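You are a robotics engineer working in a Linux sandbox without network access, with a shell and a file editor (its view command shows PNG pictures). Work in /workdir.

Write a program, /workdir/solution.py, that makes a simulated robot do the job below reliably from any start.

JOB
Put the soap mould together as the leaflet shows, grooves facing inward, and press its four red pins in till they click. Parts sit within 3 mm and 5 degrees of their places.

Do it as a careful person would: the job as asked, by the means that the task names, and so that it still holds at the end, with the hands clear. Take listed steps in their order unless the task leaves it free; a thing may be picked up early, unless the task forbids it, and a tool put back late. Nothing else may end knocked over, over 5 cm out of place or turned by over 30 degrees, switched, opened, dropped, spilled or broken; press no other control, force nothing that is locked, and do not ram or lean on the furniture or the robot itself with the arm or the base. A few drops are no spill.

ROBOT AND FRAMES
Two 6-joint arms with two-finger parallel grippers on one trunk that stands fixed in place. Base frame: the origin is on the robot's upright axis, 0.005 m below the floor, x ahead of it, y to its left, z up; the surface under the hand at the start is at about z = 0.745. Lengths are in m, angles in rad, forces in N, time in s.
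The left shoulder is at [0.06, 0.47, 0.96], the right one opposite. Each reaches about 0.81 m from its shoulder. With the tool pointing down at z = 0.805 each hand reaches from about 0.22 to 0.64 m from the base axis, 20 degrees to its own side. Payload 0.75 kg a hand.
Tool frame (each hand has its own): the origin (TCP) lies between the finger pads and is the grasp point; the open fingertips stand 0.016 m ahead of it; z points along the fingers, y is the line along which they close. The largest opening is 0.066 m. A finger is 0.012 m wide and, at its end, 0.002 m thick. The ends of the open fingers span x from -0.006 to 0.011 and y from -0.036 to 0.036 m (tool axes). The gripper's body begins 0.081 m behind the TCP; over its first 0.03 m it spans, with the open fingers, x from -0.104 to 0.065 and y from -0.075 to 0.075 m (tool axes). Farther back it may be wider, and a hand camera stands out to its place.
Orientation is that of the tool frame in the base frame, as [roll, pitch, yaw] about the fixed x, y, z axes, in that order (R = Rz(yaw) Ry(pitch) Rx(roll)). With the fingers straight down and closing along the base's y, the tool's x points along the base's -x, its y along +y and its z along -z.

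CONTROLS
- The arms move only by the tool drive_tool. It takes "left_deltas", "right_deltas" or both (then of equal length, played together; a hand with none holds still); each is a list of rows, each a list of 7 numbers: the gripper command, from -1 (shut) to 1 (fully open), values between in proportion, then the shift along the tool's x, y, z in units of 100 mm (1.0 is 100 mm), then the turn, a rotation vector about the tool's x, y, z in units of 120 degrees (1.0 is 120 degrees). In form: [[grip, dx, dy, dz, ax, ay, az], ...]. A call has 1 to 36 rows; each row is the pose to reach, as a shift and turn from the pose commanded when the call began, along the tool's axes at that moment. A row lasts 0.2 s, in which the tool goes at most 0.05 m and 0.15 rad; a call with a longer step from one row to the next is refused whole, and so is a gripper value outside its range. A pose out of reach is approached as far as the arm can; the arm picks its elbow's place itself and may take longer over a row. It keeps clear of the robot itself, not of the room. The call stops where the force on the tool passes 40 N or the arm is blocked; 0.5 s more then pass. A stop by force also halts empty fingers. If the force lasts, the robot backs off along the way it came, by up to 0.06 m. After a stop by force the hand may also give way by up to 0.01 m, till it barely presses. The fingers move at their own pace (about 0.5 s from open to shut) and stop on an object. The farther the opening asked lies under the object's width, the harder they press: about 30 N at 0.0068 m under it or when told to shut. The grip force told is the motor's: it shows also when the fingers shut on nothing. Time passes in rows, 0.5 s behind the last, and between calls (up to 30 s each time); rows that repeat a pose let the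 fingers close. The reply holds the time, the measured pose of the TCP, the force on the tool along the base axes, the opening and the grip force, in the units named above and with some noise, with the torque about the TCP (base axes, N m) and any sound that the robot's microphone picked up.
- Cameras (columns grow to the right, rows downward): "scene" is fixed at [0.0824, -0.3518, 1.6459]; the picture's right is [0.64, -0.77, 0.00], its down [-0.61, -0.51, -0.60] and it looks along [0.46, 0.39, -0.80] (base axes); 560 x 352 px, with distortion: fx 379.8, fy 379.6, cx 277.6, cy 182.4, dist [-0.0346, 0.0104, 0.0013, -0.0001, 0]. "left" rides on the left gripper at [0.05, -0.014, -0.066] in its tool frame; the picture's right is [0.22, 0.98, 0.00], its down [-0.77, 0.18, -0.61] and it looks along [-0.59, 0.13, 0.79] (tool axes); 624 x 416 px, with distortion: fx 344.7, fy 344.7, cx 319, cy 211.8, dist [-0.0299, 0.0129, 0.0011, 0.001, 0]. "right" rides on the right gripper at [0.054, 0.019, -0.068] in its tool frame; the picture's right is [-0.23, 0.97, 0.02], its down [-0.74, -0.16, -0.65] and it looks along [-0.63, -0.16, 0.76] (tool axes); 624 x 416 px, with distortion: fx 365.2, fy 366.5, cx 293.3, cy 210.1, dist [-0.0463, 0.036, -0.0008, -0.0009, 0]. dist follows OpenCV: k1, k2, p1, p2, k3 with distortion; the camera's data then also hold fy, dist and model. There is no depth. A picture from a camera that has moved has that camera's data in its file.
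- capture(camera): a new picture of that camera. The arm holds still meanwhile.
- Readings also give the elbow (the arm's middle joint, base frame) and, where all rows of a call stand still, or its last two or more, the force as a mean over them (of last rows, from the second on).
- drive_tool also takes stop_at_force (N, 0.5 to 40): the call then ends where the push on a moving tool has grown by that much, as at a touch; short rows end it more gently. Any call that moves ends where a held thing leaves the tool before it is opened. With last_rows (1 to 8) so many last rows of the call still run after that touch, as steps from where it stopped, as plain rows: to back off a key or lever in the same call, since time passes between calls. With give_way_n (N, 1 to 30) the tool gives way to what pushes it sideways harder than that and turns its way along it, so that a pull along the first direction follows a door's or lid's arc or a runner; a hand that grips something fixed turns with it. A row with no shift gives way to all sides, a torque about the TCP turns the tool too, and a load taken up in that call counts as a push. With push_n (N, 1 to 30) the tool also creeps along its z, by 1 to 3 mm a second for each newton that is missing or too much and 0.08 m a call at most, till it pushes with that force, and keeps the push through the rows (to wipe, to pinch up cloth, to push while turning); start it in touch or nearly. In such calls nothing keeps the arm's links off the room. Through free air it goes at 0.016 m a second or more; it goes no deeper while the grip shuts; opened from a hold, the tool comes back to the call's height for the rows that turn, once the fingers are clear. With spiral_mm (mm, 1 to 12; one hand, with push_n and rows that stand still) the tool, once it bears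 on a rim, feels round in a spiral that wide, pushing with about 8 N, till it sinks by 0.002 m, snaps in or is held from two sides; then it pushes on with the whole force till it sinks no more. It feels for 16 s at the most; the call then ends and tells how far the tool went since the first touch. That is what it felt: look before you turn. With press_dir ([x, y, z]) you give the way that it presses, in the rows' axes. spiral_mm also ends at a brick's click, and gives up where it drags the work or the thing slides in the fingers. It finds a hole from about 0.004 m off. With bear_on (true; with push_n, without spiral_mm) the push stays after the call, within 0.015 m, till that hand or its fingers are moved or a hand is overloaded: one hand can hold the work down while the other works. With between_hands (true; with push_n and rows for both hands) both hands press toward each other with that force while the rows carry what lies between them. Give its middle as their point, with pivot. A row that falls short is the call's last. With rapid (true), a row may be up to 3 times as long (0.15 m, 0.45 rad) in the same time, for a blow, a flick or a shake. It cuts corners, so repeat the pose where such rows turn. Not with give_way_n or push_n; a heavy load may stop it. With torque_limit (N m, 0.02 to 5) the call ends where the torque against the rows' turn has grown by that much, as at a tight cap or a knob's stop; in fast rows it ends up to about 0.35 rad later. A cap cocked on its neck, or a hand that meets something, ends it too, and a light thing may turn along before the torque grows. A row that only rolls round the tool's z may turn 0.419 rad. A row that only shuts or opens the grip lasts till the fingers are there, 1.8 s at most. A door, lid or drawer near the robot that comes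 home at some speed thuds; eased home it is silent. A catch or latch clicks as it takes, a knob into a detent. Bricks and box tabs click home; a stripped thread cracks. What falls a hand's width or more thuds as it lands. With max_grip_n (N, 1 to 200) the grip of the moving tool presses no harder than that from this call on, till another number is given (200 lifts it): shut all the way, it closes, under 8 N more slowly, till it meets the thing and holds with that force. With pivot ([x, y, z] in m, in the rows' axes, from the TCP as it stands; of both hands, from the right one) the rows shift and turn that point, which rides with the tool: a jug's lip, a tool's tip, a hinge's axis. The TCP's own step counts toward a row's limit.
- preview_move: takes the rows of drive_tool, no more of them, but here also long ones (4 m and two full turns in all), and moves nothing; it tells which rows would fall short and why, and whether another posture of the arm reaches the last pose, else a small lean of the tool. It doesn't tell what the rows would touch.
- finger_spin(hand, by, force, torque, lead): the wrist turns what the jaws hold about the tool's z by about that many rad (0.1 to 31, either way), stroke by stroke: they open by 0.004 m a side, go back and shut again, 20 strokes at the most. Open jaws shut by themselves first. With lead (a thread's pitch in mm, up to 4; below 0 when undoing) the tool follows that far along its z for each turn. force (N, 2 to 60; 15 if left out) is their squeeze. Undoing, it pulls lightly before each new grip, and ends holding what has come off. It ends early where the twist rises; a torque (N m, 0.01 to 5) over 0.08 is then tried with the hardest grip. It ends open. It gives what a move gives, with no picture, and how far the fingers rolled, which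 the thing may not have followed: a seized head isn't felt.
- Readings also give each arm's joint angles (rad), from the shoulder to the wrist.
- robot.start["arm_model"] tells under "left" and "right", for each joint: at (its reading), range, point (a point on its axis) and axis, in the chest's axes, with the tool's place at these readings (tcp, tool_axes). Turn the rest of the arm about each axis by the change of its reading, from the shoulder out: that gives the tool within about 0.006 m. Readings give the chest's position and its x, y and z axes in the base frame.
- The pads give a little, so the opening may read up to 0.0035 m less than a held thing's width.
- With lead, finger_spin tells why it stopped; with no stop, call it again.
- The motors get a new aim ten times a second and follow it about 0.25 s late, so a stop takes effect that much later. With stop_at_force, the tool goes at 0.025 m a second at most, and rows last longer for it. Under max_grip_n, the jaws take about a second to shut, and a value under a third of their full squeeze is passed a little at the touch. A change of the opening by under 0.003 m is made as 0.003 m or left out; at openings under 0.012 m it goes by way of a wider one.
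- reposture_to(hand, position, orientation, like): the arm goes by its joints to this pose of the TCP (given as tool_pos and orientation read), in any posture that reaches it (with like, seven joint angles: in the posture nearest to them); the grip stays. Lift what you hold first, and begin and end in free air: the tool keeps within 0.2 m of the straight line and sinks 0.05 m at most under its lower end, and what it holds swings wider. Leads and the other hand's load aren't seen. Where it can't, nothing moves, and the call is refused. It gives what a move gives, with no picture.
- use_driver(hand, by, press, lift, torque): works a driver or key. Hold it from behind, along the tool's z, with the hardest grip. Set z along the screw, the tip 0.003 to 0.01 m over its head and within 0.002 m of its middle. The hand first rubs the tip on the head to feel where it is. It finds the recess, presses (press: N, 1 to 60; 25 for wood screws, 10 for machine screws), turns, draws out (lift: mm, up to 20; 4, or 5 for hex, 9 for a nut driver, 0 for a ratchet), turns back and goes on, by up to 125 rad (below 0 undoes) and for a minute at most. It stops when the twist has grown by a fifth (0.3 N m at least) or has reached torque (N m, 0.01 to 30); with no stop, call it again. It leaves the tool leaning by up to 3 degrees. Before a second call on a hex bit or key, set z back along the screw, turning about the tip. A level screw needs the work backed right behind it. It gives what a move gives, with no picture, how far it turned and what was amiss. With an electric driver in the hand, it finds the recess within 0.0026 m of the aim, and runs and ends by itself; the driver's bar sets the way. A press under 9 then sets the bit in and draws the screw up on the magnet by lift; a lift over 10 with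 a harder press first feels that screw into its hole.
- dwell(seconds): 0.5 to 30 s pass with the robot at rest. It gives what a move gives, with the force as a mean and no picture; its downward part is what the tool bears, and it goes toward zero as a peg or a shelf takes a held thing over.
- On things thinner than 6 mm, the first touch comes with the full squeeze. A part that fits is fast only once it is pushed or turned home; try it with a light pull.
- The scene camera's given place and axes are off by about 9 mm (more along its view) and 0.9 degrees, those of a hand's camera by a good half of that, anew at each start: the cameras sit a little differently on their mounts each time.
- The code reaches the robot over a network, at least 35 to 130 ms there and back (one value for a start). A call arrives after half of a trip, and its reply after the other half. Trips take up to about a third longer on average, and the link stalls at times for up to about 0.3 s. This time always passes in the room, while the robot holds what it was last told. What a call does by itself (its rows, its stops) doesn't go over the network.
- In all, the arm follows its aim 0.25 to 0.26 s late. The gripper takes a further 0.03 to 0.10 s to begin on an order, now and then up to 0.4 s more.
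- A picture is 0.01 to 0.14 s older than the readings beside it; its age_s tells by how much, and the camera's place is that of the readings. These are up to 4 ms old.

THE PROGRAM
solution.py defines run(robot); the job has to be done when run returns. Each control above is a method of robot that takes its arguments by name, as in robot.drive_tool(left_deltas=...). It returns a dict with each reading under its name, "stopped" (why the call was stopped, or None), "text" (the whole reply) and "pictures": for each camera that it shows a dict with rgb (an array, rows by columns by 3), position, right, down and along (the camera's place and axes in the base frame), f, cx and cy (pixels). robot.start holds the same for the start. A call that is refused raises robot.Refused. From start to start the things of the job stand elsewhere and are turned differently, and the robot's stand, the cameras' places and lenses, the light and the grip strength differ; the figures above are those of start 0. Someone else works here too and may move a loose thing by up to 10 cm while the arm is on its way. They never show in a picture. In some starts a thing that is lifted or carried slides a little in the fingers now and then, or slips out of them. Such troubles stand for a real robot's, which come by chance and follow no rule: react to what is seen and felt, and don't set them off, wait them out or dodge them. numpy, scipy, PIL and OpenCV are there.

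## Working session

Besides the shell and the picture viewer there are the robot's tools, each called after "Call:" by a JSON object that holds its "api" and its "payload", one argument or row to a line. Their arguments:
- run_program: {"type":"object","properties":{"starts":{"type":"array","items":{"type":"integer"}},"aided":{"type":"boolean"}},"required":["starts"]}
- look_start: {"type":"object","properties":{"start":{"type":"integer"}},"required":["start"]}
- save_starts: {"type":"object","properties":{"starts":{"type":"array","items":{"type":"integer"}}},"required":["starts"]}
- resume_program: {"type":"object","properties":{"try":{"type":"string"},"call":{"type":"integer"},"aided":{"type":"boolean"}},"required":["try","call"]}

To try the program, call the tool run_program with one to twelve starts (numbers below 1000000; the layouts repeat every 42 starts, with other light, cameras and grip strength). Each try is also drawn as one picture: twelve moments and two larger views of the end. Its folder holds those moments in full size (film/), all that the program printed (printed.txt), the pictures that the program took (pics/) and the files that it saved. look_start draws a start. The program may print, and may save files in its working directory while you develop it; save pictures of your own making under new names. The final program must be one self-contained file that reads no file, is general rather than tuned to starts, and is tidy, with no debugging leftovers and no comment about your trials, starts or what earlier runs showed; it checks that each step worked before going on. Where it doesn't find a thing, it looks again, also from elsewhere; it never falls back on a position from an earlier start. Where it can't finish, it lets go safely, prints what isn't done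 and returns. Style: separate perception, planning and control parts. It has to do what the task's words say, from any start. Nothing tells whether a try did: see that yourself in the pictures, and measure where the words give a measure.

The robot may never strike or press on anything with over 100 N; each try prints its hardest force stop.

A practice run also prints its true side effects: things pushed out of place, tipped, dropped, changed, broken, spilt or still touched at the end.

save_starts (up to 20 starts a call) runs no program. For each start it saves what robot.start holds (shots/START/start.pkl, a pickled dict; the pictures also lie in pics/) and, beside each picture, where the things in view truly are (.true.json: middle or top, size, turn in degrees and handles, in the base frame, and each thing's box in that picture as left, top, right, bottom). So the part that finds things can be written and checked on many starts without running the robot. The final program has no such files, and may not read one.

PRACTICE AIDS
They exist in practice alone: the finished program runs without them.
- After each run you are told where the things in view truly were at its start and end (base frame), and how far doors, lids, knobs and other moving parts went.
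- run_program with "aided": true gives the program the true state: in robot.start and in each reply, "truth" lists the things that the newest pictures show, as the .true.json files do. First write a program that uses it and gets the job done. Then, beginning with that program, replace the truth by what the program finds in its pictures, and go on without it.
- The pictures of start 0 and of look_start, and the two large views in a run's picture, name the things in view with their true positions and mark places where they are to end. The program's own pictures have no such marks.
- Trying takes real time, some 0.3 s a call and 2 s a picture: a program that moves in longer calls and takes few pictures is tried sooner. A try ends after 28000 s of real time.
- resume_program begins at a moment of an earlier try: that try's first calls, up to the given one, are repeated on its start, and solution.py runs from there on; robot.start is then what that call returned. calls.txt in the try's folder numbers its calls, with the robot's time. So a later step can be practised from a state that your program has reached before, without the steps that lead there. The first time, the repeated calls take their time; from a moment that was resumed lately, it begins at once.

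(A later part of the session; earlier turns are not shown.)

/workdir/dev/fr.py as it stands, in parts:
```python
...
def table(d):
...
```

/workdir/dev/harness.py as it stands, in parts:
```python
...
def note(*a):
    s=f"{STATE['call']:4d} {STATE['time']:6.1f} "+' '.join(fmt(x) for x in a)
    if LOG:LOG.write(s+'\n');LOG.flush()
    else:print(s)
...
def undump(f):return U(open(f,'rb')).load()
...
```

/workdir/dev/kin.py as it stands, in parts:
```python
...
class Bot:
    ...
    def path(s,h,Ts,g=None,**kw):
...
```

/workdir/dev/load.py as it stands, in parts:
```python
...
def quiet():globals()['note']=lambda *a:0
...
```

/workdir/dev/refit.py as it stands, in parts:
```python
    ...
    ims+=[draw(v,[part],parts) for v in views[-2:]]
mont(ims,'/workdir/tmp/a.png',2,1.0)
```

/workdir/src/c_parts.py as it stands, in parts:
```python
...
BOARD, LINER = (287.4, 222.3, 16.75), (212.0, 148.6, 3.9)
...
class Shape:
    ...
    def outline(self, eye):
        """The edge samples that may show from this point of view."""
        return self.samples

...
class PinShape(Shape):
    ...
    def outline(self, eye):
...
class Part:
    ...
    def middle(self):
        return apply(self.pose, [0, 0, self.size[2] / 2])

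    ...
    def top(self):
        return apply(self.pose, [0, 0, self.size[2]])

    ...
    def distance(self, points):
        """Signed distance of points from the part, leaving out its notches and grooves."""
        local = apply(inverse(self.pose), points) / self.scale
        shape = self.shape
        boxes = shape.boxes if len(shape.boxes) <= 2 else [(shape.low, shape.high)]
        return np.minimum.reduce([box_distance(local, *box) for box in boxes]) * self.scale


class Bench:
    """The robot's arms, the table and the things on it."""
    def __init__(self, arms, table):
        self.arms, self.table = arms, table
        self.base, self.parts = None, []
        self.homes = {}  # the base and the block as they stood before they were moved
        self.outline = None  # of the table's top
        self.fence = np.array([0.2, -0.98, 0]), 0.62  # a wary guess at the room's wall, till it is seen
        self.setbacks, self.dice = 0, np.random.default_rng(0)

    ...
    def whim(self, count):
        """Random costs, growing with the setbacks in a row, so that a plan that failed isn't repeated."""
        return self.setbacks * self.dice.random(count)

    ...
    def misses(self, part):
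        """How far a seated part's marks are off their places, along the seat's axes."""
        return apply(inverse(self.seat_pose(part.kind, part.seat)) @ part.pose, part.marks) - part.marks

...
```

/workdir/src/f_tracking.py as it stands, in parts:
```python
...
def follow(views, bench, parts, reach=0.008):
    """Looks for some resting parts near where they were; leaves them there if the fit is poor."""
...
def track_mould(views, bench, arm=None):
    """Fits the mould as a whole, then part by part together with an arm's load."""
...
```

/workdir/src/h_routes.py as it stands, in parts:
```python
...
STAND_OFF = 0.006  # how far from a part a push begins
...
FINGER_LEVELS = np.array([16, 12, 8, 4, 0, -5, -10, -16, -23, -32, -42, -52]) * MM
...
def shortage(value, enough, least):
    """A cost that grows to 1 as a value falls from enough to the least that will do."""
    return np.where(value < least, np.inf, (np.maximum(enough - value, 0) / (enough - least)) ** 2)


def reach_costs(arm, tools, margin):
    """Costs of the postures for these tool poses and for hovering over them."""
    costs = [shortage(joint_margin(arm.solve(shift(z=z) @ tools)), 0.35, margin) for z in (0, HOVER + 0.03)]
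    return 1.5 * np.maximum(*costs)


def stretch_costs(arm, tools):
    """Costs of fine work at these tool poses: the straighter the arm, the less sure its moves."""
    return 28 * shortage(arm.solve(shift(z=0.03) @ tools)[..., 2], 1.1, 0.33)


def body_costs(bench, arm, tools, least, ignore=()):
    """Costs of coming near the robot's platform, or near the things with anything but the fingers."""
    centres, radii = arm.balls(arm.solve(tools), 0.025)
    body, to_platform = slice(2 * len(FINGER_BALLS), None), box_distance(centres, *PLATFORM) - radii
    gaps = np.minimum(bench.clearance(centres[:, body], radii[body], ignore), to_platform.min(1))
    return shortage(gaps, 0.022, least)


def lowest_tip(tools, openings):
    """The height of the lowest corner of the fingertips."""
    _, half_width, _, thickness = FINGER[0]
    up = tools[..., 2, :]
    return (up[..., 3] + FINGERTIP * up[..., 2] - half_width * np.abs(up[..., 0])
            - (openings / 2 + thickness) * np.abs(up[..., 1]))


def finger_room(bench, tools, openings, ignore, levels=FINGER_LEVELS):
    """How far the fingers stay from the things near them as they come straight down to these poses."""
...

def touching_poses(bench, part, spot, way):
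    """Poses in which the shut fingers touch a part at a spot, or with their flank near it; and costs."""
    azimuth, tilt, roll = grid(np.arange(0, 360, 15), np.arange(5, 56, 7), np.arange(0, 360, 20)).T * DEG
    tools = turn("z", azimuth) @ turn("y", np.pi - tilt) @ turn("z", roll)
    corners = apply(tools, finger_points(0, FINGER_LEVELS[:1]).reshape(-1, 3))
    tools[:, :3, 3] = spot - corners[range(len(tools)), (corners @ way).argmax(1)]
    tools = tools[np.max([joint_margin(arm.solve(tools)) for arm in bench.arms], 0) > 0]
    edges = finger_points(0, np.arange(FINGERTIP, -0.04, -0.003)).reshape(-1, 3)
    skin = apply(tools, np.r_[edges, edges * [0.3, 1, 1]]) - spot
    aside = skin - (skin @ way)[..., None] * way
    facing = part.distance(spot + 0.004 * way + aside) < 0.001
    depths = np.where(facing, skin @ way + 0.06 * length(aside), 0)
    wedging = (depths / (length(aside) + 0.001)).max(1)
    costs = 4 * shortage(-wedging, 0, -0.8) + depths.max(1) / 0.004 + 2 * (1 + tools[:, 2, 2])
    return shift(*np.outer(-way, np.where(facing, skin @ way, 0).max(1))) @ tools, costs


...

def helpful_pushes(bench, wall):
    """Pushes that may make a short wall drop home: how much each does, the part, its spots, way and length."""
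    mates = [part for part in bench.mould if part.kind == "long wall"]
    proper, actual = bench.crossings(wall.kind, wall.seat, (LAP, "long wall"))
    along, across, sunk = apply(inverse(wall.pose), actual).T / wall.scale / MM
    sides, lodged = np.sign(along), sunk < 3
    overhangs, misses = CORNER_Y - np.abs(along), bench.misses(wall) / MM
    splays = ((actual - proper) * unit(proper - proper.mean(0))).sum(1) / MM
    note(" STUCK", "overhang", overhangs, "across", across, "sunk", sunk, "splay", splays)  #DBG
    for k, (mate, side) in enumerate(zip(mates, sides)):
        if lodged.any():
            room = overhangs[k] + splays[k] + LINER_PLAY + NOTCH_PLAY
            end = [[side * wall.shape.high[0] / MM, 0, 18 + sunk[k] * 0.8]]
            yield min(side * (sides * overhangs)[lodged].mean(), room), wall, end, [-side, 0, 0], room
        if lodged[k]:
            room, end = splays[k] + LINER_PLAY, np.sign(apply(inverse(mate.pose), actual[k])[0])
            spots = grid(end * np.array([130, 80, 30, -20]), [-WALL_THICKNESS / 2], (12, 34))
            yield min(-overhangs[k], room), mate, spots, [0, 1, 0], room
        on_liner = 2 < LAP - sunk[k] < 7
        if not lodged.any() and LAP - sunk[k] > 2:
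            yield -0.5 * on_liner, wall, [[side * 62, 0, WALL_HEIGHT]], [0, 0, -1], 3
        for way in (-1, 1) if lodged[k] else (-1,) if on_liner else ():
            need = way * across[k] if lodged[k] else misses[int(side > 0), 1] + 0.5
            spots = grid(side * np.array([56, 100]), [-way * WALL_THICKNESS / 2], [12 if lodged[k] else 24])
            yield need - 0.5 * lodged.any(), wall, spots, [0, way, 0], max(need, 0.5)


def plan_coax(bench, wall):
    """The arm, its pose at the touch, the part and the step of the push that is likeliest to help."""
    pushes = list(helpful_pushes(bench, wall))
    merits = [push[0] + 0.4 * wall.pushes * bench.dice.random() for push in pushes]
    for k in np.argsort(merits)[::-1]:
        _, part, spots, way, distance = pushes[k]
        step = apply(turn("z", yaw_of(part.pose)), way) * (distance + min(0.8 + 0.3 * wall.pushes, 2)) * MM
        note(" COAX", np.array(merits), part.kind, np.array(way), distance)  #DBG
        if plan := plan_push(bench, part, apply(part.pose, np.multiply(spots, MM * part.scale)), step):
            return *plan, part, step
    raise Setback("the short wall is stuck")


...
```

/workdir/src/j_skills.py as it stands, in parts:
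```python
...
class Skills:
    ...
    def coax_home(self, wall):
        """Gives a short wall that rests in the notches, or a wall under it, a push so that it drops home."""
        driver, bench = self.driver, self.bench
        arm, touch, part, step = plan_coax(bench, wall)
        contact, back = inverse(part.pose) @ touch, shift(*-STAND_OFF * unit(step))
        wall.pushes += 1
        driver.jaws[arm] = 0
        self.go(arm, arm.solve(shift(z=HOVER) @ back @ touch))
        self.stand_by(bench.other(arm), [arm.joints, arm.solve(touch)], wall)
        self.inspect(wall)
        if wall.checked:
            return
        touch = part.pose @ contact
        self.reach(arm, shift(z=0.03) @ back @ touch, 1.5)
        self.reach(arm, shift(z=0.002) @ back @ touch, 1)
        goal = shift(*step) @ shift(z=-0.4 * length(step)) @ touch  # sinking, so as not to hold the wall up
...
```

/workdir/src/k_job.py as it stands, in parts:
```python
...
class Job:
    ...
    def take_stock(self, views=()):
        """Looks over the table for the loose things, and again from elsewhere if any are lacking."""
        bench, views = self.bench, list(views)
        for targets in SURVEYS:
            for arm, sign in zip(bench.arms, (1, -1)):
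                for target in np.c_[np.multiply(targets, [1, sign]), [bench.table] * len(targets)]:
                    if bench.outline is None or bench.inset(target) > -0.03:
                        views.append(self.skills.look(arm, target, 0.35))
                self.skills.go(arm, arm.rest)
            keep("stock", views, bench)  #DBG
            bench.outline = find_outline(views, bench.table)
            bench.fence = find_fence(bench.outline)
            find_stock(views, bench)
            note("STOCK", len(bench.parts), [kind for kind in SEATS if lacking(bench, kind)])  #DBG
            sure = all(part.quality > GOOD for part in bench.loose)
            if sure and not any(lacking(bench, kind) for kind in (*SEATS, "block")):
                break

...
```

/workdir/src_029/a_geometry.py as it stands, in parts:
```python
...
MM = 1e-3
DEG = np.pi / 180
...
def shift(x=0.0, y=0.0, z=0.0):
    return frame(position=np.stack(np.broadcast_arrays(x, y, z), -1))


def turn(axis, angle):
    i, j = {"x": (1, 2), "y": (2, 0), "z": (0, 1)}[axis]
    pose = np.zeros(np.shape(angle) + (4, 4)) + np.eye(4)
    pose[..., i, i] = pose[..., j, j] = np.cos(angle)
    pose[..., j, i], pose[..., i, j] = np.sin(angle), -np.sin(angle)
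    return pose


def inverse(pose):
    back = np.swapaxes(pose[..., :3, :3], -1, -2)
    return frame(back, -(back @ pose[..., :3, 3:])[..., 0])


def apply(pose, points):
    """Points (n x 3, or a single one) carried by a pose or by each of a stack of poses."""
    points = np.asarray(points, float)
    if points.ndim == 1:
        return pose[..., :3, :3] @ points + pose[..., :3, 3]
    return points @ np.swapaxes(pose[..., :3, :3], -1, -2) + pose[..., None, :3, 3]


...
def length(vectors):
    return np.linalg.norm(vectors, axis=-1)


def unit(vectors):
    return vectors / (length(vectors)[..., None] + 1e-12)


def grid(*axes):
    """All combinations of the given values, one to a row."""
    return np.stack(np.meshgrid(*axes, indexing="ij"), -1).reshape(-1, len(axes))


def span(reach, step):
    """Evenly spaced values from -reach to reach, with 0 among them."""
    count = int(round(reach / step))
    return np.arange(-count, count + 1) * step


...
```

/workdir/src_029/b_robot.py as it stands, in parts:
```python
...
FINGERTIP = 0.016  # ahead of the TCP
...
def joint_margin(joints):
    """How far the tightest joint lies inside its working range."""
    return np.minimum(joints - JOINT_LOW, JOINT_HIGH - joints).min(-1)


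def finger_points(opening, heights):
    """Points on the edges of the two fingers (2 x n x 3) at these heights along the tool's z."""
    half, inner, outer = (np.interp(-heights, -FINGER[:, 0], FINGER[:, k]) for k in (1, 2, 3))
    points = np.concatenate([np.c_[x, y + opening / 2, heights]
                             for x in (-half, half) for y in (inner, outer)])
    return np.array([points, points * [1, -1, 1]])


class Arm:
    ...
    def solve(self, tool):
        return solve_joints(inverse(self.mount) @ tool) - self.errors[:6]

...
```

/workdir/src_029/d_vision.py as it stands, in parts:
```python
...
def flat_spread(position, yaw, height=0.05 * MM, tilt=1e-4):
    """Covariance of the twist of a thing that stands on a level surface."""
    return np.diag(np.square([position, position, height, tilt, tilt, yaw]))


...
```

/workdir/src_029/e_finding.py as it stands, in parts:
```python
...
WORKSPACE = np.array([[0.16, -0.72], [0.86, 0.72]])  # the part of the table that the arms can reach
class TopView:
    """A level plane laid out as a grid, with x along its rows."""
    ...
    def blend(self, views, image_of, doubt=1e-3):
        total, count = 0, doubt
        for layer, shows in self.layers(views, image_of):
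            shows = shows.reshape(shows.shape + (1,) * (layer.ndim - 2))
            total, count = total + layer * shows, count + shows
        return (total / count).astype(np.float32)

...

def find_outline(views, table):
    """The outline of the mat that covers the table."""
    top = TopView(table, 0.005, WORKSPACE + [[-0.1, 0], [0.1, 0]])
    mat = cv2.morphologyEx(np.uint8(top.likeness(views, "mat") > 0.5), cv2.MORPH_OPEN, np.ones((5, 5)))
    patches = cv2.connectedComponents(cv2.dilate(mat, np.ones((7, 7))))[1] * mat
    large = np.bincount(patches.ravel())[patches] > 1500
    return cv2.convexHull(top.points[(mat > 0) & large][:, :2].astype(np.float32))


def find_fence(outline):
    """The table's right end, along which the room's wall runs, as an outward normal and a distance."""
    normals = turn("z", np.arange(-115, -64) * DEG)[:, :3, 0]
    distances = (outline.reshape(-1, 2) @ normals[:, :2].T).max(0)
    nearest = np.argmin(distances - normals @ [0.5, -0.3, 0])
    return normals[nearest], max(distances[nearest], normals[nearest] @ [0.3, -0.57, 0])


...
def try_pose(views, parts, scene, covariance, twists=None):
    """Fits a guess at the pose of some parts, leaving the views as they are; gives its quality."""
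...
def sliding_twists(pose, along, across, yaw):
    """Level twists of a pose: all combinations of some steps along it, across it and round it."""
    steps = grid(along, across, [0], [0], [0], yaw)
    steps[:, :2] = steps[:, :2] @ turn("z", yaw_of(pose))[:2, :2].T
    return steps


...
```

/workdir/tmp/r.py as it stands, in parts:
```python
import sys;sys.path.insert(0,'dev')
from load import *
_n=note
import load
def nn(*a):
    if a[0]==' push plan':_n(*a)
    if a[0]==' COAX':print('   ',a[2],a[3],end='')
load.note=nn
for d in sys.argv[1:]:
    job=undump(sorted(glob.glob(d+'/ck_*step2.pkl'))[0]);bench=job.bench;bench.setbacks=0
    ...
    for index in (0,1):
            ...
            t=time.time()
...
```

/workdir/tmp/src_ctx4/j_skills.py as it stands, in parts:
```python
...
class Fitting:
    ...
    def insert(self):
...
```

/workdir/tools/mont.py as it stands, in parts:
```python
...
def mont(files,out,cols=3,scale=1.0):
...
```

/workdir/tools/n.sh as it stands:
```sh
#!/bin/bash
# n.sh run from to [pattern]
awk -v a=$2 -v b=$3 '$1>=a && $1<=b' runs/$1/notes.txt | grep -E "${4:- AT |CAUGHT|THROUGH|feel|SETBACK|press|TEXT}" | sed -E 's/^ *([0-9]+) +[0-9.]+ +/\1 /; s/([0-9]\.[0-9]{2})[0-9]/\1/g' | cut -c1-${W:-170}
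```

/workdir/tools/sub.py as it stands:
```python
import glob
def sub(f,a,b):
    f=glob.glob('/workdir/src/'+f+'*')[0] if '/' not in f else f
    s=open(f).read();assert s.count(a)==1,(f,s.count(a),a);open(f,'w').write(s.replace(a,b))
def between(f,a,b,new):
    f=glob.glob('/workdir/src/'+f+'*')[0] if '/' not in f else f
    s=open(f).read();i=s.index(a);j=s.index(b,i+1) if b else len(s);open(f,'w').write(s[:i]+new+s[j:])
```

```bash
cd /workdir && export OPENBLAS_NUM_THREADS=1 && cat > tmp/s.py <<'EOF'
import sys;sys.path.insert(0,'dev')
from load import *
ims=[]
for f in sorted(glob.glob('runs/031_start60/k_*stock.pkl')):
    views,bench=undump(f)
    o=find_outline(views,bench.table);fe=find_fence(o);print(f,len(views),fe)
    area=WORKSPACE+[[-.1,0],[.1,0]];top=TopView(bench.table,.003,area);im=np.uint8(top.blend(views,lambda v:v.rgb.astype(np.float32)))[:,:,::-1].copy()
    cv2.polylines(im,[np.int32((o.reshape(-1,2)-area[0])/.003)],True,(255,0,255))
    ims.append(np.ascontiguousarray(im.swapaxes(0,1)[::-1,::-1]))
mont(ims,'/workdir/tmp/a.png',3,1.0)
for f in sorted(glob.glob('runs/0[23]*/ck_*step1.pkl')):
    if '029' in f or '030' in f or '031' in f:
        b=undump(f).bench;print(f[5:17],b.fence[0][:2],round(b.fence[1],3),round(b.fence[1]-b.fence[0]@[.3,-.57,0],3),end=' | ')
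EOF
python tmp/s.py
```

```text
runs/031_start60/k_0081_stock.pkl 12 (array([ 0.09, -1.  ,  0.  ]), np.float64(0.6691890345989467))
runs/031_start60/k_0160_stock.pkl 14 (array([ 0.09, -1.  ,  0.  ]), np.float64(0.6711195526547041))
runs/031_start60/k_0232_stock.pkl 14 (array([-0.31, -0.95,  0.  ]), np.float64(0.4493971159757533))
020_start5/c [ 0.2  -0.98] 0.62 0.001 | 020_start5/c [ 0.2  -0.98] 0.62 0.001 | 029_start10/ [ 0.17 -0.98] 0.65 0.037 | 029_start10/ [ 0.17 -0.98] 0.65 0.037 | 029_start10/ [ 0.17 -0.98] 0.651 0.037 | 029_start10/ [ 0.17 -0.98] 0.651 0.037 | 029_start10/ [ 0.17 -0.98] 0.651 0.037 | 029_start10/ [ 0.17 -0.98] 0.651 0.037 | 029_start12/ [ 0. -1.] 0.72 0.15 | 029_start12/ [ 0. -1.] 0.72 0.15 | 029_start16/ [ 0.16 -0.99] 0.751 0.141 | 029_start16/ [ 0.16 -0.99] 0.751 0.141 | 029_start16/ [ 0.16 -0.99] 0.751 0.141 | 029_start18/ [ 0.09 -1.  ] 0.669 0.075 | 029_start18/ [ 0.09 -1.  ] 0.669 0.075 | 029_start19/ [-0.14 -0.99] 0.644 0.121 | 029_start19/ [-0.14 -0.99] 0.644 0.121 | 029_start2/c [ 0.24 -0.97] 0.731 0.105 | 029_start2/c [ 0.24 -0.97] 0.731 0.105 | 029_start3/c [ 0.12 -0.99] 0.732 0.13 | 029_start3/c [ 0.12 -0.99] 0.732 0.13 | 029_start5/c [ 0. -1.] 0.72 0.15 | 029_start5/c [ 0. -1.] 0.72 0.15 | 029_start57/ [ 0. -1.] 0.72 0.15 | 029_start57/ [ 0. -1.] 0.72 0.15 | 029_start6/c [ 0. -1.] 0.72 0.15 | 029_start6/c [ 0. -1.] 0.72 0.15 | 029_start7/c [-0.02 -1.  ] 0.636 0.072 | 029_start7/c [-0.02 -1.  ] 0.636 0.072 | 029_start8/c [ 0.05 -1.  ] 0.648 0.063 | 029_start8/c [ 0.05 -1.  ] 0.648 0.063 | 030_start10/ [ 0.17 -0.98] 0.65 0.037 | 030_start10/ [ 0.17 -0.98] 0.65 0.037 | 030_start18/ [ 0.1  -0.99] 0.677 0.079 | 030_start18/ [ 0.1  -0.99] 0.677 0.079 | 030_start2/c [ 0.24 -0.97] 0.731 0.105 | 030_start2/c [ 0.24 -0.97] 0.731 0.105 | 030_start3/c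 [ 0.12 -0.99] 0.732 0.13 | 030_start3/c [ 0.12 -0.99] 0.732 0.13 | 030_start5/c [-0.05 -1.  ] 0.692 0.139 | 030_start5/c [-0.05 -1.  ] 0.692 0.139 | 030_start7/c [-0.02 -1.  ] 0.635 0.071 | 030_start7/c [-0.02 -1.  ] 0.635 0.071 | 030_start7/c [-0.03 -1.  ] 0.627 0.068 | 030_start7/c [-0.02 -1.  ] 0.637 0.072 | 030_start7/c [-0.02 -1.  ] 0.637 0.072 | 031_start44/ [ 0.24 -0.97] 0.732 0.106 | 031_start44/ [ 0.24 -0.97] 0.732 0.106 | 031_start45/ [-0.02 -1.  ] 0.565 0.0 | 031_start45/ [-0.02 -1.  ] 0.565 0.0 | 031_start52/ [ 0.17 -0.98] 0.651 0.038 | 031_start52/ [ 0.17 -0.98] 0.651 0.038 | 031_start60/ [ 0.09 -1.  ] 0.671 0.077 | 031_start60/ [-0.31 -0.95] 0.449 0.0 | 
```

View /workdir/tmp/a.png

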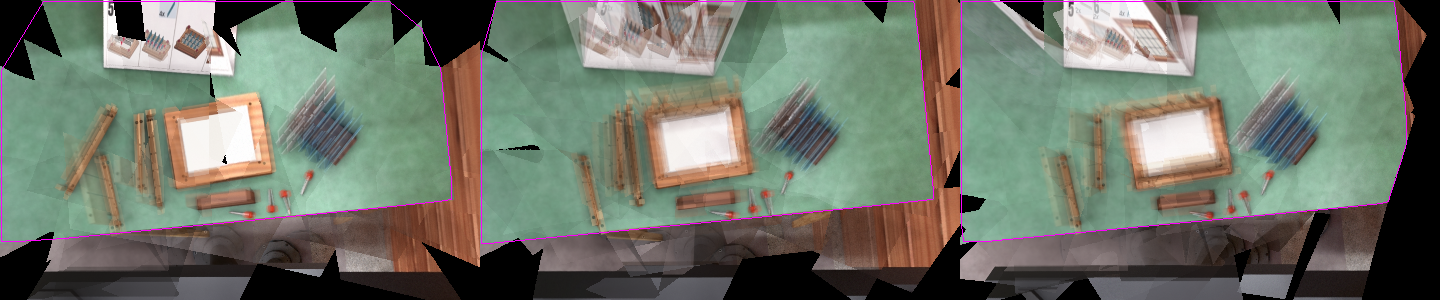

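```bash
cd /workdir && for r in runs/0*; do n=$(grep -c -E "ROUTE.* pick" $r/notes.txt 2>/dev/null); grep -E "slipped|left the tool|leaves|thud" $r/notes.txt 2>/dev/null | grep -v CHECK | cut -c1-150 | sed "s|^|${r#runs/} ($n picks) |"; done | head -50; cat runs/0*/notes.txt | grep -E "ROUTE.* pick" | sed -E 's/.*ROUTE [0-9.]+ (.*) pick.*/\1/' | sort | uniq -c; ls runs | sed 's/.*start//' | sort -n | uniq | tr '\n' ' '
```

```text
014_start10 (0 picks)  119  178.0 TEXT stopped in row 6 (left hand): the held thing left the tool; the commanded pose is now the measured one ['stopped in row 6 (left hand)
014_start10 (0 picks)  119  178.0 SETBACK the long wall slipped out of the left hand
024_start13 (13 picks) 1174 1115.9 TEXT stopped in row 6 (left hand): the held thing left the tool; the commanded pose is now the measured one ['stopped in row 6 (left hand)
024_start13 (13 picks) 1174 1115.9 SETBACK the pin slipped out of the left hand
024_start13 (13 picks) 1384 1382.5 TEXT stopped in row 6 (right hand): the held thing left the tool; the commanded pose is now the measured one ['stopped in row 6 (right han
024_start13 (13 picks) 1384 1382.5 SETBACK the long divider slipped out of the right hand
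024_start9 (11 picks)   90  176.4 TEXT stopped in row 6 (left hand): the held thing left the tool; the commanded pose is now the measured one ['stopped in row 6 (left hand)
024_start9 (11 picks)   90  176.4 SETBACK the long wall slipped out of the left hand
026_start14 (16 picks)  181  269.3 TEXT stopped in row 7 (left hand): the held thing left the tool; the commanded pose is now the measured one ['stopped in row 7 (left hand)
026_start14 (16 picks)  181  269.3 SETBACK the short wall slipped out of the left hand
026_start9 (5 picks)  314  438.6 TEXT stopped in row 6 (left hand): the held thing left the tool; the commanded pose is now the measured one ['stopped in row 6 (left hand)
026_start9 (5 picks)  314  438.6 SETBACK the short wall slipped out of the left hand
029_start10 (8 picks)   93  178.4 TEXT stopped in row 4 (left hand): the held thing left the tool; the commanded pose is now the measured one ['stopped in row 4 (left hand)
029_start10 (8 picks)   93  178.4 SETBACK the long wall slipped out of the left hand
029_start10 (8 picks)  237  411.6 TEXT stopped in row 7 (left hand): the held thing left the tool; the commanded pose is now the measured one ['stopped in row 7 (left hand)
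029_start10 (8 picks)  237  411.6 SETBACK the short wall slipped out of the left hand
029_start18 (5 picks)   91  181.8 TEXT stopped in row 7 (left hand): the held thing left the tool; the commanded pose is now the measured one ['stopped in row 7 (left hand)
029_start18 (5 picks)   91  181.8 SETBACK the long wall slipped out of the left hand
030_start18 (5 picks)   91  183.1 TEXT stopped in row 6 (left hand): the held thing left the tool; the commanded pose is now the measured one ['stopped in row 6 (left hand)
030_start18 (5 picks)   91  183.1 SETBACK the long wall slipped out of the left hand
030_start7 (2 picks)  138  226.3 TEXT stopped in row 1 (left hand): the held thing left the tool; the commanded pose is now the measured one ['stopped in row 1 (left hand)
030_start7 (2 picks)  138  226.3 SETBACK the long wall slipped out of the left hand
030_start7 (2 picks)  139  227.8 TEXT None ['heard: thud']
031_start45 (6 picks)  113  220.9 TEXT stopped in row 7 (left hand): the held thing left the tool; the commanded pose is now the measured one ['stopped in row 7 (left hand)
031_start45 (6 picks)  113  220.9 SETBACK the long wall slipped out of the left hand
     56 long divider
    113 long wall
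    143 pin
     89 short divider
     92 short wall
0 1 2 3 4 5 6 7 8 9 10 11 12 13 14 15 16 17 18 19 44 45 52 57 60 
```

```bash
cd /workdir && W=150 tools/n.sh 024_start13 1170 1500 "ROUTE|SETBACK|STOCK|guesses|FINISH" | head -40; W=150 tools/n.sh 030_start7 115 140 "ROUTE|SETBACK|load|grip|TEXT"; ls runs/024_start13 | head -30; ls runs/026_start14 | head
```

```text
1174 SETBACK the pin slipped out of the left hand
1204 guesses  []
1204 guesses long divider [64.3 61.4 57.9 54.5 53.9 49.0 44.8 42.2 41.8 38.1 37.9 37.1]
1204 guesses block [74.0 36.6 27.9 18.7 18.7 16.7 16.6 16.4 16.1 15.7 12.6 12.0]
1204 guesses  []
1204 guesses  []
1204 guesses pin [64.2 62.7 43.5 25.4 23.3 19.1 16.4 15.4 13.3]
1204 STOCK 18 []
1204 ROUTE 6.8 pin pick L h23 a100d at [313.2 -23.1]
1212 ROUTE 4.8 pin hand over L h58 a0u
1223 ROUTE 0.0 pin fit R 3
1280 ROUTE 2.6 long divider pick R x28 z17 t27u at [464.3 -293.2]
1288 ROUTE 0.7 long divider fit R 0
1292 SETBACK the long divider cannot be made out in the right hand
1296 ROUTE 2.7 long divider fit R 0
1376 ROUTE 1.0 long divider pick R x28 z17 t15u at [459.0 -264.0]
1384 SETBACK the long divider slipped out of the right hand
1414 guesses  []
1414 guesses long divider [58.7 55.1 53.7 52.8 51.2 42.8 42.5 42.0 39.7 39.5 39.3 38.8]
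1414 guesses block [80.1 39.3 27.3 13.9 9.6 7.9 6.9 6.7 6.2 6.1 5.8 5.4]
1414 guesses  []
1414 guesses  []
1414 guesses  []
1414 STOCK 18 []
1414 ROUTE 1.4 long divider pick R x56 z17 t15u at [459.7 -263.5]
1422 ROUTE 0.1 long divider fit R 1
1427 SETBACK the long divider cannot be made out in the right hand
1431 ROUTE 2.1 long divider fit R 1
1466 SETBACK the long divider cannot be made out in the right hand
1496 guesses  []
1496 guesses long divider [54.8 48.2 47.1 46.4 43.5 41.8 39.5 36.9 36.1 35.9 35.7 34.0]
1496 guesses block [82.7 45.4 18.5 17.9 13.3 11.0 8.9 8.0 6.5 5.2 4.7 4.2]
1496 guesses long divider [17.8 17.1 15.6 14.0 13.9 13.5 13.4 12.6 12.5 12.3 11.9 10.6]
1496 guesses  []
1496 guesses  []
1496 STOCK 16 ['long divider']
118 load 0.62 0.62 [-0.3 -0.0 0.5 0.3 3.3 -3.1] 15.00
123 ROUTE 0.0 long wall pick L x0 z22 t-0d at [480.4 306.3]
130 grip 15.00 15.69 25.60
131 ROUTE 0.0 long wall fit L 1
136 load 0.55 0.55 [-0.3 -0.6 0.6 -18.6 -2.9 3.4] 15.00
138 TEXT stopped in row 1 (left hand): the held thing left the tool; the commanded pose is now the measured one ['stopped in row 1 (left hand): the he
138 SETBACK the long wall slipped out of the left hand
139 TEXT None ['heard: thud']
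calls.txt
ck_0053_step0.pkl
ck_0079_step0.pkl
ck_0090_step0.pkl
ck_0101_step0.pkl
ck_0111_over.pkl
ck_0185_step1.pkl
ck_0196_step1.pkl
ck_0206_over.pkl
ck_0243_step2.pkl
ck_0253_step2.pkl
ck_0261_over.pkl
ck_0307_caught.pkl
ck_0311_caught.pkl
ck_0342_caught.pkl
ck_0351_caught.pkl
ck_0396_caught.pkl
ck_0404_caught.pkl
ck_0475_step3.pkl
ck_0486_step3.pkl
ck_0502_step3.pkl
ck_0511_over.pkl
ck_0549_caught.pkl
ck_0559_caught.pkl
ck_0579_caught.pkl
ck_0589_caught.pkl
ck_0618_caught.pkl
ck_0628_caught.pkl
ck_0656_caught.pkl
ck_0660_caught.pkl
calls.txt
ck_0055_step0.pkl
ck_0081_step0.pkl
ck_0089_step0.pkl
ck_0093_over.pkl
ck_0135_step1.pkl
ck_0144_step1.pkl
ck_0149_over.pkl
ck_0171_step2.pkl
ck_0181_setback.pkl
```

```bash
cd /workdir && export OPENBLAS_NUM_THREADS=1 && cat > tmp/e.py <<'EOF'
exec(open('tools/sub.py').read())
between('h_','def touching_poses(','def helpful_pushes(','''def touching_poses(bench, part, spot, way, opening):
    """Poses in which a finger touches a part at a spot, or with its flank near it; openings and costs."""
    azimuth, tilt, roll = grid(np.arange(0, 360, 15), np.arange(5, 56, 7), np.arange(0, 360, 20)).T * DEG
    tools = turn("z", azimuth) @ turn("y", np.pi - tilt) @ turn("z", roll)
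    corners = apply(tools, finger_points(opening, FINGER_LEVELS[:1])[0])
    tools[:, :3, 3] = spot - corners[range(len(tools)), (corners @ way).argmax(1)]
    tools = tools[np.max([joint_margin(arm.solve(tools)) for arm in bench.arms], 0) > 0]
    edges = finger_points(opening, np.arange(FINGERTIP, -0.04, -0.003)).reshape(-1, 3)
    skin = apply(tools, np.r_[edges, edges * [0.3, 1, 1]]) - spot
    ahead, thickness = skin @ way, np.abs(way @ part.pose[:3, :3]) @ part.size
    aside = skin - ahead[..., None] * way
    facing = (part.distance(spot + 0.004 * way + aside) < 0.001) & (ahead < thickness + 2 * STAND_OFF)
    depths = facing * (ahead + 0.06 * length(aside))
    wedging = (depths / (length(aside) + 0.001)).max(1)
    costs = 6 * shortage(-wedging, 0, -0.7) + depths.max(1) / 0.004 + 2 * (1 + tools[:, 2, 2])
    return shift(*np.outer(-way, (facing * ahead).max(1))) @ tools, np.full(len(tools), opening), costs


def plan_push(bench, part, spots, step):
    """The arm, its pose and its opening to push a part by a step at one of some spots; or None."""
    options = [touching_poses(bench, part, spot, unit(step), opening) for spot in spots for opening in (0, 0.045)]
    tools, openings, costs = map(np.concatenate, zip(*options))
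    lowest = lowest_tip(tools, openings) - bench.base.pose[2, 3] - BOARD[2] * MM
    costs += 0.8 * (openings > 0) + shortage(lowest, 0.005, -0.008) + np.abs(lowest) / 0.015  # lest it tip over
    for way in (step, -STAND_OFF * unit(step)):
        costs += shortage(finger_room(bench, shift(*way) @ tools, openings, [part]), 0.006, 0.002)
    costs = np.array([costs + reach_costs(arm, tools, 0.06) + 0.2 * stretch_costs(arm, tools)
                      + body_costs(bench, arm, tools, 0.006) + bench.whim(len(tools)) for arm in bench.arms])
    if not np.isfinite(costs).any():
        return None
    hand, k = np.unravel_index(costs.argmin(), costs.shape)
    note(" push plan", costs.min(), hand, openings[k], part.pose[:3, :3].T @ tools[k, :3, 2], part.pose[:3, :3].T @ tools[k, :3, 1], apply(inverse(part.pose) @ tools[k], [0, openings[k] / 2, FINGERTIP]) / MM)  #DBG
    return bench.arms[hand], tools[k], openings[k]


''')
sub('h_','"""The arm, its pose at the touch, the part and the step of the push that is likeliest to help."""','"""The arm, its pose and opening, the part and the step of the push that is likeliest to help."""')
sub('j_','arm, touch, part, step = plan_coax(bench, wall)','arm, touch, opening, part, step = plan_coax(bench, wall)')
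sub('j_','''        wall.pushes += 1
        driver.jaws[arm] = 0
''','''        wall.pushes += 1
        driver.jaws[arm] = opening
''')
sub('e_','''def find_outline(views, table):
    """The outline of the mat that covers the table."""
    top = TopView(table,''','''def find_outline(views, bench):
    """The outline of the mat that covers the table, as far as it has been seen."""
    top = TopView(bench.table,''')
sub('e_','''    return cv2.convexHull(top.points[(mat > 0) & large][:, :2].astype(np.float32))''','''    points = np.r_[top.points[(mat > 0) & large][:, :2], bench.outline, [bench.base.middle[:2]]]
    return cv2.convexHull(points.astype(np.float32))[:, 0]''')
sub('e_','''    distances = (outline.reshape(-1, 2) @ normals[:, :2].T).max(0)
    nearest = np.argmin(distances - normals @ [0.5, -0.3, 0])
    return normals[nearest], max(distances[nearest], normals[nearest] @ [0.3, -0.57, 0])''','''    resting_arm = grid((-0.05, 0.3), [-0.57])
    distances = (np.r_[outline, resting_arm] @ normals[:, :2].T).max(0)
    nearest = np.argmin(distances - normals @ [0.5, -0.3, 0])
    return normals[nearest], distances[nearest]''')
sub('c_','self.outline = None  # of','self.outline = np.empty((0, 2))  # of')
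sub('k_','if bench.outline is None or bench.inset','if not len(bench.outline) or bench.inset')
sub('k_','find_outline(views, bench.table)','find_outline(views, bench)')
EOF
python tmp/e.py; grep -n "outline" src/[e-k]_* | grep -v "shape.outline"; python tmp/r.py runs/030_start{10,18,2,3,5} runs/029_start{7,8,16,19}
```

```text
src/e_finding.py:34:        cv2.fillConvexPoly(inside, np.int32((bench.outline - self.corner) / self.step), 1)
src/e_finding.py:153:def find_outline(views, bench):
src/e_finding.py:154:    """The outline of the mat that covers the table, as far as it has been seen."""
src/e_finding.py:159:    points = np.r_[top.points[(mat > 0) & large][:, :2], bench.outline, [bench.base.middle[:2]]]
src/e_finding.py:163:def find_fence(outline):
src/e_finding.py:167:    distances = (np.r_[outline, resting_arm] @ normals[:, :2].T).max(0)
src/e_finding.py:304:    """A quick rating of how well a part's outline lies near edges in the pictures."""
src/k_job.py:70:                    if not len(bench.outline) or bench.inset(target) > -0.03:
src/k_job.py:74:            bench.outline = find_outline(views, bench)
src/k_job.py:75:            bench.fence = find_fence(bench.outline)
runs/030_start10 [0.45 0.13 0.75] -79.99213213583155
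    long wall [0 1 0]   0    0.0  push plan 1.469 0 0.045 [-0.3 0.1 -0.9] [-0.1 -1.0 -0.1] [25.9 -8.1 10.3]
    long wall [0 1 0]   0    0.0  push plan 1.118 0 0.000 [-0.3 0.4 -0.8] [0.3 0.9 0.4] [136.1 -10.6 8.9]
runs/030_start18 [0.52 0.06 0.74] -81.02804479914668
    long wall [0 1 0]   0    0.0  push plan 3.371 0 0.045 [-0.5 -0.1 -0.8] [-0.2 -1.0 0.2] [25.5 -9.9 31.9]
    long wall [0 1 0]   0    0.0  push plan 1.541 0 0.045 [-0.4 0.1 -0.9] [-0.2 -1.0 -0.0] [138.9 -8.7 9.7]
runs/030_start2 [0.47 0.08 0.75] -76.0433439225284
    long wall [0 1 0]   0    0.0  push plan 1.709 0 0.045 [-0.4 0.2 -0.9] [-0.2 -1.0 -0.1] [25.9 -8.5 9.8]
    long wall [0 1 0]   0    0.0  push plan 1.326 0 0.000 [-0.3 0.3 -0.9] [0.1 1.0 0.3] [138.3 -10.4 9.6]
runs/030_start3 [0.54 0.01 0.74] -72.04239736317756
    long wall [0 1 0]   0    0.0  push plan 3.778 0 0.045 [-0.6 -0.1 -0.8] [-0.1 -1.0 0.2] [24.9 -9.6 30.8]
    long wall [0 1 0]   0    0.0  push plan 1.492 0 0.045 [-0.4 0.0 -0.9] [-0.1 -1.0 -0.0] [137.0 -8.0 9.5]
runs/030_start5 [ 0.51 -0.02  0.74] -103.72804232497234
    long wall [0 1 0]   0    0.0  push plan 1.496 1 0.045 [0.4 0.1 -0.9] [0.2 -1.0 -0.0] [-138.2 -9.1 9.6]
    long wall [0 1 0]   0    0.0  push plan 2.839 1 0.045 [0.6 -0.0 -0.8] [-0.0 -1.0 -0.0] [-15.9 -7.9 16.1]
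runs/029_start7 [0.47 0.05 0.75] -91.25011582392018
    long wall [0 1 0]   0    0.0  push plan 2.112 1 0.045 [0.5 0.0 -0.8] [0.0 -1.0 0.0] [-138.5 -8.0 9.1]
    long wall [0 1 0]   0    0.0  push plan 1.560 0 0.045 [-0.4 0.1 -0.9] [-0.2 -1.0 0.0] [138.7 -9.1 9.7]
runs/029_start8 [0.46 0.08 0.74] -89.34043420359507
    long wall [0 1 0]   0    0.0  push plan 2.434 0 0.045 [-0.3 0.0 -0.9] [-0.0 -1.0 0.0] [25.1 -7.5 9.7]
    long wall [0 1 0]   0    0.0  push plan 1.401 0 0.045 [-0.4 0.1 -0.9] [-0.3 -1.0 0.0] [131.7 -8.9 9.0]
runs/029_start16 [0.5  0.03 0.75] -80.72400359476575
    long wall [0 1 0]   0    0.0  push plan 3.098 0 0.045 [-0.5 -0.1 -0.8] [-0.2 -1.0 0.2] [24.8 -9.7 30.7]
    long wall [0 1 0]   0    0.0  push plan 1.440 0 0.045 [-0.4 0.1 -0.9] [-0.2 -1.0 -0.0] [134.5 -8.5 9.3]
runs/029_start19 [ 0.48 -0.01  0.74] -84.62424960887472
    long wall [0 1 0]   0    0.0  push plan 2.831 1 0.045 [0.4 -0.0 -0.9] [0.2 -1.0 0.1] [-133.8 -11.0 9.4]
    long wall [0 1 0]   0    0.0  push plan 1.483 0 0.045 [-0.4 0.0 -0.9] [-0.1 -1.0 0.0] [134.0 -8.1 9.2]
6.5
```

```bash
cd /workdir && export OPENBLAS_NUM_THREADS=1 && cat > tmp/s.py <<'EOF'
import sys;sys.path.insert(0,'dev')
from load import *
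quiet()
n=0
for f in sorted(glob.glob('runs/03[01]_*/k_*_placed.pkl')):
    c=int(f.split('k_')[1][:4])
    if c>460:continue
    views,part,parts=undump(f)
    bench=Bench(list(views[0].postures),parts[0].pose[2,3]);bench.base,bench.parts=parts[0],parts
    walls=[p for p in parts if p.kind=='long wall' and p.checked]
    saved=[(o,o.pose) for o in parts+views];out=[]
    for mode in (0,1):
        for o,q in saved:o.pose=q
        if mode:
            for w in walls:follow(views,bench,[w],0.003)
        track_mould(views,bench)
        out.append(np.array([bench.misses(w)[:2,:2].ravel()[[0,1,3]]/MM for w in walls]))
    if walls:
        n+=1
        if np.abs(out[0]-out[1]).max()>.7:print(f[5:],out[0].ravel().round(1),out[1].ravel().round(1))
print(n)
EOF
python tmp/s.py
```

```text
030_start10/k_0214_placed.pkl [-1.  -0.1  0.1  2.  -0.4 -0.4] [-1.8 -0.1  0.2  2.  -0.3 -0.2]
030_start10/k_0273_placed.pkl [ 1.4 -0.6  0.3  0.2 -0.6 -0.5] [ 1.4  0.8  0.1  0.  -0.3 -0.5]
030_start18/k_0277_placed.pkl [ 1.8 -0.8 -2.2 -0.3  0.4 -1.3] [ 1.9 -1.1 -2.  -0.3  0.4 -0.5]
030_start18/k_0352_placed.pkl [ 2.4 -2.  -1.1  0.6  1.1 -1.1] [ 2.5 -2.1 -0.3  0.9  1.  -0.9]
030_start18/k_0356_placed.pkl [ 2.2 -2.1 -0.8  0.9  0.8 -0.6] [ 2.3 -2.1 -0.7  0.9 -0.2 -0.3]
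030_start18/k_0368_placed.pkl [ 2.2 -2.2 -0.7  0.9  0.5  0.6] [ 2.2 -2.4  0.2  0.9  0.6  0.8]
030_start18/k_0382_placed.pkl [ 1.8 -1.4 -1.   1.1  0.5  1.1] [ 1.7 -1.1 -1.4  0.9  1.3  1. ]
030_start18/k_0397_placed.pkl [ 1.  -1.5 -1.5  0.9  0.8  1.1] [-1.1 -1.1 -1.5  1.   1.2  1.3]
030_start2/k_0205_placed.pkl [-0.1 -0.2 -0.7  0.7 -0.4 -1.1] [-0.1 -0.4  0.2  0.8 -0.6 -0.9]
030_start3/k_0258_placed.pkl [ 0.1 -0.6 -2.2  2.1 -1.4  0.6] [-2.5 -0.4 -2.4  1.9 -1.3  0.2]
030_start3/k_0336_placed.pkl [-1.8  0.2 -0.9  3.1 -2.4 -0.4] [ 0.5  1.1 -1.   3.2 -2.5 -0.9]
030_start5/k_0250_placed.pkl [-0.3 -0.  -1.8 -0.7 -1.4  0.7] [-0.7 -0.1 -1.8  1.2 -2.6  0.3]
030_start5/k_0255_placed.pkl [ 1.8  0.1 -1.7 -0.9 -1.4  0.4] [-2.   0.2 -4.2  1.3 -2.3  0.6]
030_start5/k_0264_placed.pkl [ 1.6  0.2 -1.7  1.7 -1.4 -0.1] [-2.1  0.3 -1.1  1.8 -2.2 -0.3]
030_start5/k_0405_placed.pkl [-1.3  0.4 -1.2  0.4 -1.5 -1.5] [ 1.7  0.3 -0.7  0.5 -1.8 -1.5]
031_start44/k_0399_placed.pkl [-0.5 -3.4 -0.7 -0.9  0.1  0.1] [-0.7 -1.6 -0.8 -0.8 -0.1  0.3]
031_start44/k_0407_placed.pkl [-0.5 -3.5 -1.  -0.7  0.1  0.1] [-0.7 -1.8 -0.9 -0.8  0.4  0.1]
031_start45/k_0324_placed.pkl [-2.6  1.4  1.   1.5 -3.6 -0.6] [-2.5  1.   0.8  1.6 -3.5  0.5]
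031_start45/k_0399_placed.pkl [-1.   1.4 -3.9  0.8 -2.9 -0.1] [-1.1  1.9 -5.1  0.7 -2.6 -0.5]
031_start45/k_0403_placed.pkl [-0.9  1.2 -4.4  0.7 -3.1  0. ] [-0.9 -0.4 -5.1  0.8 -2.9 -0.3]
031_start45/k_0411_placed.pkl [-0.9  1.5 -4.9  0.9 -2.8  0.1] [-1.1 -0.2 -0.3  0.9 -3.4 -0.1]
031_start45/k_0415_placed.pkl [-1.   0.7 -2.3  1.  -2.7  0.5] [-1.1  0.3 -0.7  1.2 -3.   0.8]
031_start45/k_0440_placed.pkl [-1.1 -0.5 -0.4  0.9 -2.3  0.3] [-1.2 -1.  -0.2  1.  -2.7  1.2]
031_start45/k_0444_placed.pkl [-0.9 -0.5 -0.4  1.4 -2.5  0.6] [-0.8 -0.7 -0.3  1.4 -2.6  1.5]
031_start52/k_0205_placed.pkl [ 1.7 -0.4 -1.   0.2 -1.3 -2.3] [ 1.6  0.4  1.4  0.4 -2.1 -2.3]
031_start52/k_0212_placed.pkl [ 1.7 -0.5 -1.   0.1 -1.2 -2.3] [ 1.6  0.3  1.2  0.2 -1.8 -2.3]
031_start52/k_0227_placed.pkl [ 1.7 -0.  -0.9 -0.2 -1.  -2.1] [ 1.6  0.1 -2.1 -0.2 -0.7 -2. ]
031_start52/k_0235_placed.pkl [ 1.   0.1 -1.   0.4 -1.1 -1.7] [ 0.9 -0.  -1.5  1.1 -1.2  0.9]
031_start52/k_0276_placed.pkl [ 1.1  0.3 -0.1  0.8 -2.5 -0.1] [ 1.1  0.  -0.2  0.8 -2.4  0.6]
90
```

```bash
cd /workdir && export OPENBLAS_NUM_THREADS=1 && cat > tmp/s.py <<'EOF'
import sys;sys.path.insert(0,'dev')
from load import *
quiet()
n=0
for f in sorted(glob.glob('runs/03[01]_*/k_*_placed.pkl')):
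    c=int(f.split('k_')[1][:4])
    if c>460:continue
    views,part,parts=undump(f)
    bench=Bench(list(views[0].postures),parts[0].pose[2,3]);bench.base,bench.parts=parts[0],parts
    walls=[p for p in parts if p.kind=='long wall' and p.checked]
    for w in walls:
        p0=w.pose;m=lambda:(bench.misses(w)[:2,:2].ravel()[[0,1,3]]/MM).round(1)
        slide = np.r_[w.pose[:3, 0], 0, 0, 0] * MM;cov=flat_spread(0.3 * MM, 0.003) + np.outer(slide, slide)
        a=try_pose(views,[w],parts,cov);ma=m();w.pose=p0
        tw=sliding_twists(p0,span(.003,.001),span(.003,.0005),span(.024,.004))
        b=try_pose(views,[w],parts,cov,tw);mb=m();w.pose=p0
        if np.abs(ma-mb).max()>1:print(f[5:],w.seat,round(a,2),ma,round(b,2),mb,'<<<' if b>a+.05 else '')
EOF
python tmp/s.py
```

```text
030_start10/k_0214_placed.pkl 1 0.58 [-0.3 -0.2  0.1] 0.59 [-1.9  0.4 -0.4] 
030_start10/k_0219_placed.pkl 1 0.54 [-0.9 -0.1  0.2] 0.54 [-1.1  0.1 -1. ] 
030_start10/k_0269_placed.pkl 0 0.63 [ 1.8 -0.5 -0.5] 0.71 [0.4 0.  0.7] <<<
030_start18/k_0397_placed.pkl 0 0.39 [ 1.1 -1.2 -1.5] 0.59 [-0.9 -0.9 -0.8] <<<
030_start3/k_0258_placed.pkl 1 0.33 [ 0.5  0.2 -1.6] 0.48 [-1.9  0.1 -1.5] <<<
030_start3/k_0336_placed.pkl 1 0.34 [-1.9  0.2 -0.9] 0.5 [ 0.3  0.4 -1. ] <<<
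030_start5/k_0250_placed.pkl 1 0.62 [ 0.5 -0.2 -1.8] 0.62 [-0.6  0.1 -2.1] 
030_start5/k_0250_placed.pkl 0 0.46 [-0.5 -1.6  1.1] 0.59 [ 1.3 -1.7  0.9] <<<
030_start5/k_0255_placed.pkl 1 0.18 [ 1.6 -0.1 -1.6] 0.39 [-1.5 -0.  -1.6] <<<
030_start5/k_0255_placed.pkl 0 0.28 [-0.7 -1.5  0.8] 0.47 [ 1.1 -1.5  0.8] <<<
030_start5/k_0264_placed.pkl 1 0.24 [ 1.7  0.2 -1.7] 0.49 [-1.7  0.2 -0.6] <<<
030_start5/k_0405_placed.pkl 1 0.37 [-1.4  0.6 -1. ] 0.51 [ 1.2  0.2 -0.7] <<<
030_start5/k_0414_placed.pkl 1 0.15 [-1.7  0.2 -0.6] 0.57 [ 0.9 -1.1  0.5] <<<
031_start44/k_0420_placed.pkl 0 0.38 [-0.5 -2.5 -1.1] 0.6 [-0.5 -0.8  0.6] <<<
031_start45/k_0324_placed.pkl 0 0.5 [ 1.3 -4.4 -1. ] 0.53 [ 1.3 -3.   0.8] 
031_start45/k_0399_placed.pkl 1 0.59 [-0.6  2.  -2.4] 0.6 [-0.9  1.  -4. ] 
031_start45/k_0411_placed.pkl 1 0.28 [-1.5  1.4 -4.2] 0.65 [-1.4 -0.   0.2] <<<
031_start45/k_0415_placed.pkl 1 0.6 [-1.   0.2 -2.9] 0.63 [-1.  -0.2 -0.9] 
031_start52/k_0235_placed.pkl 0 0.33 [ 0.8 -1.3 -1.4] 0.53 [ 0.4 -0.3  1.2] <<<
031_start52/k_0303_placed.pkl 0 0.73 [ 0.6 -1.4  0. ] 0.73 [ 0.4 -0.4  1.2] 
```

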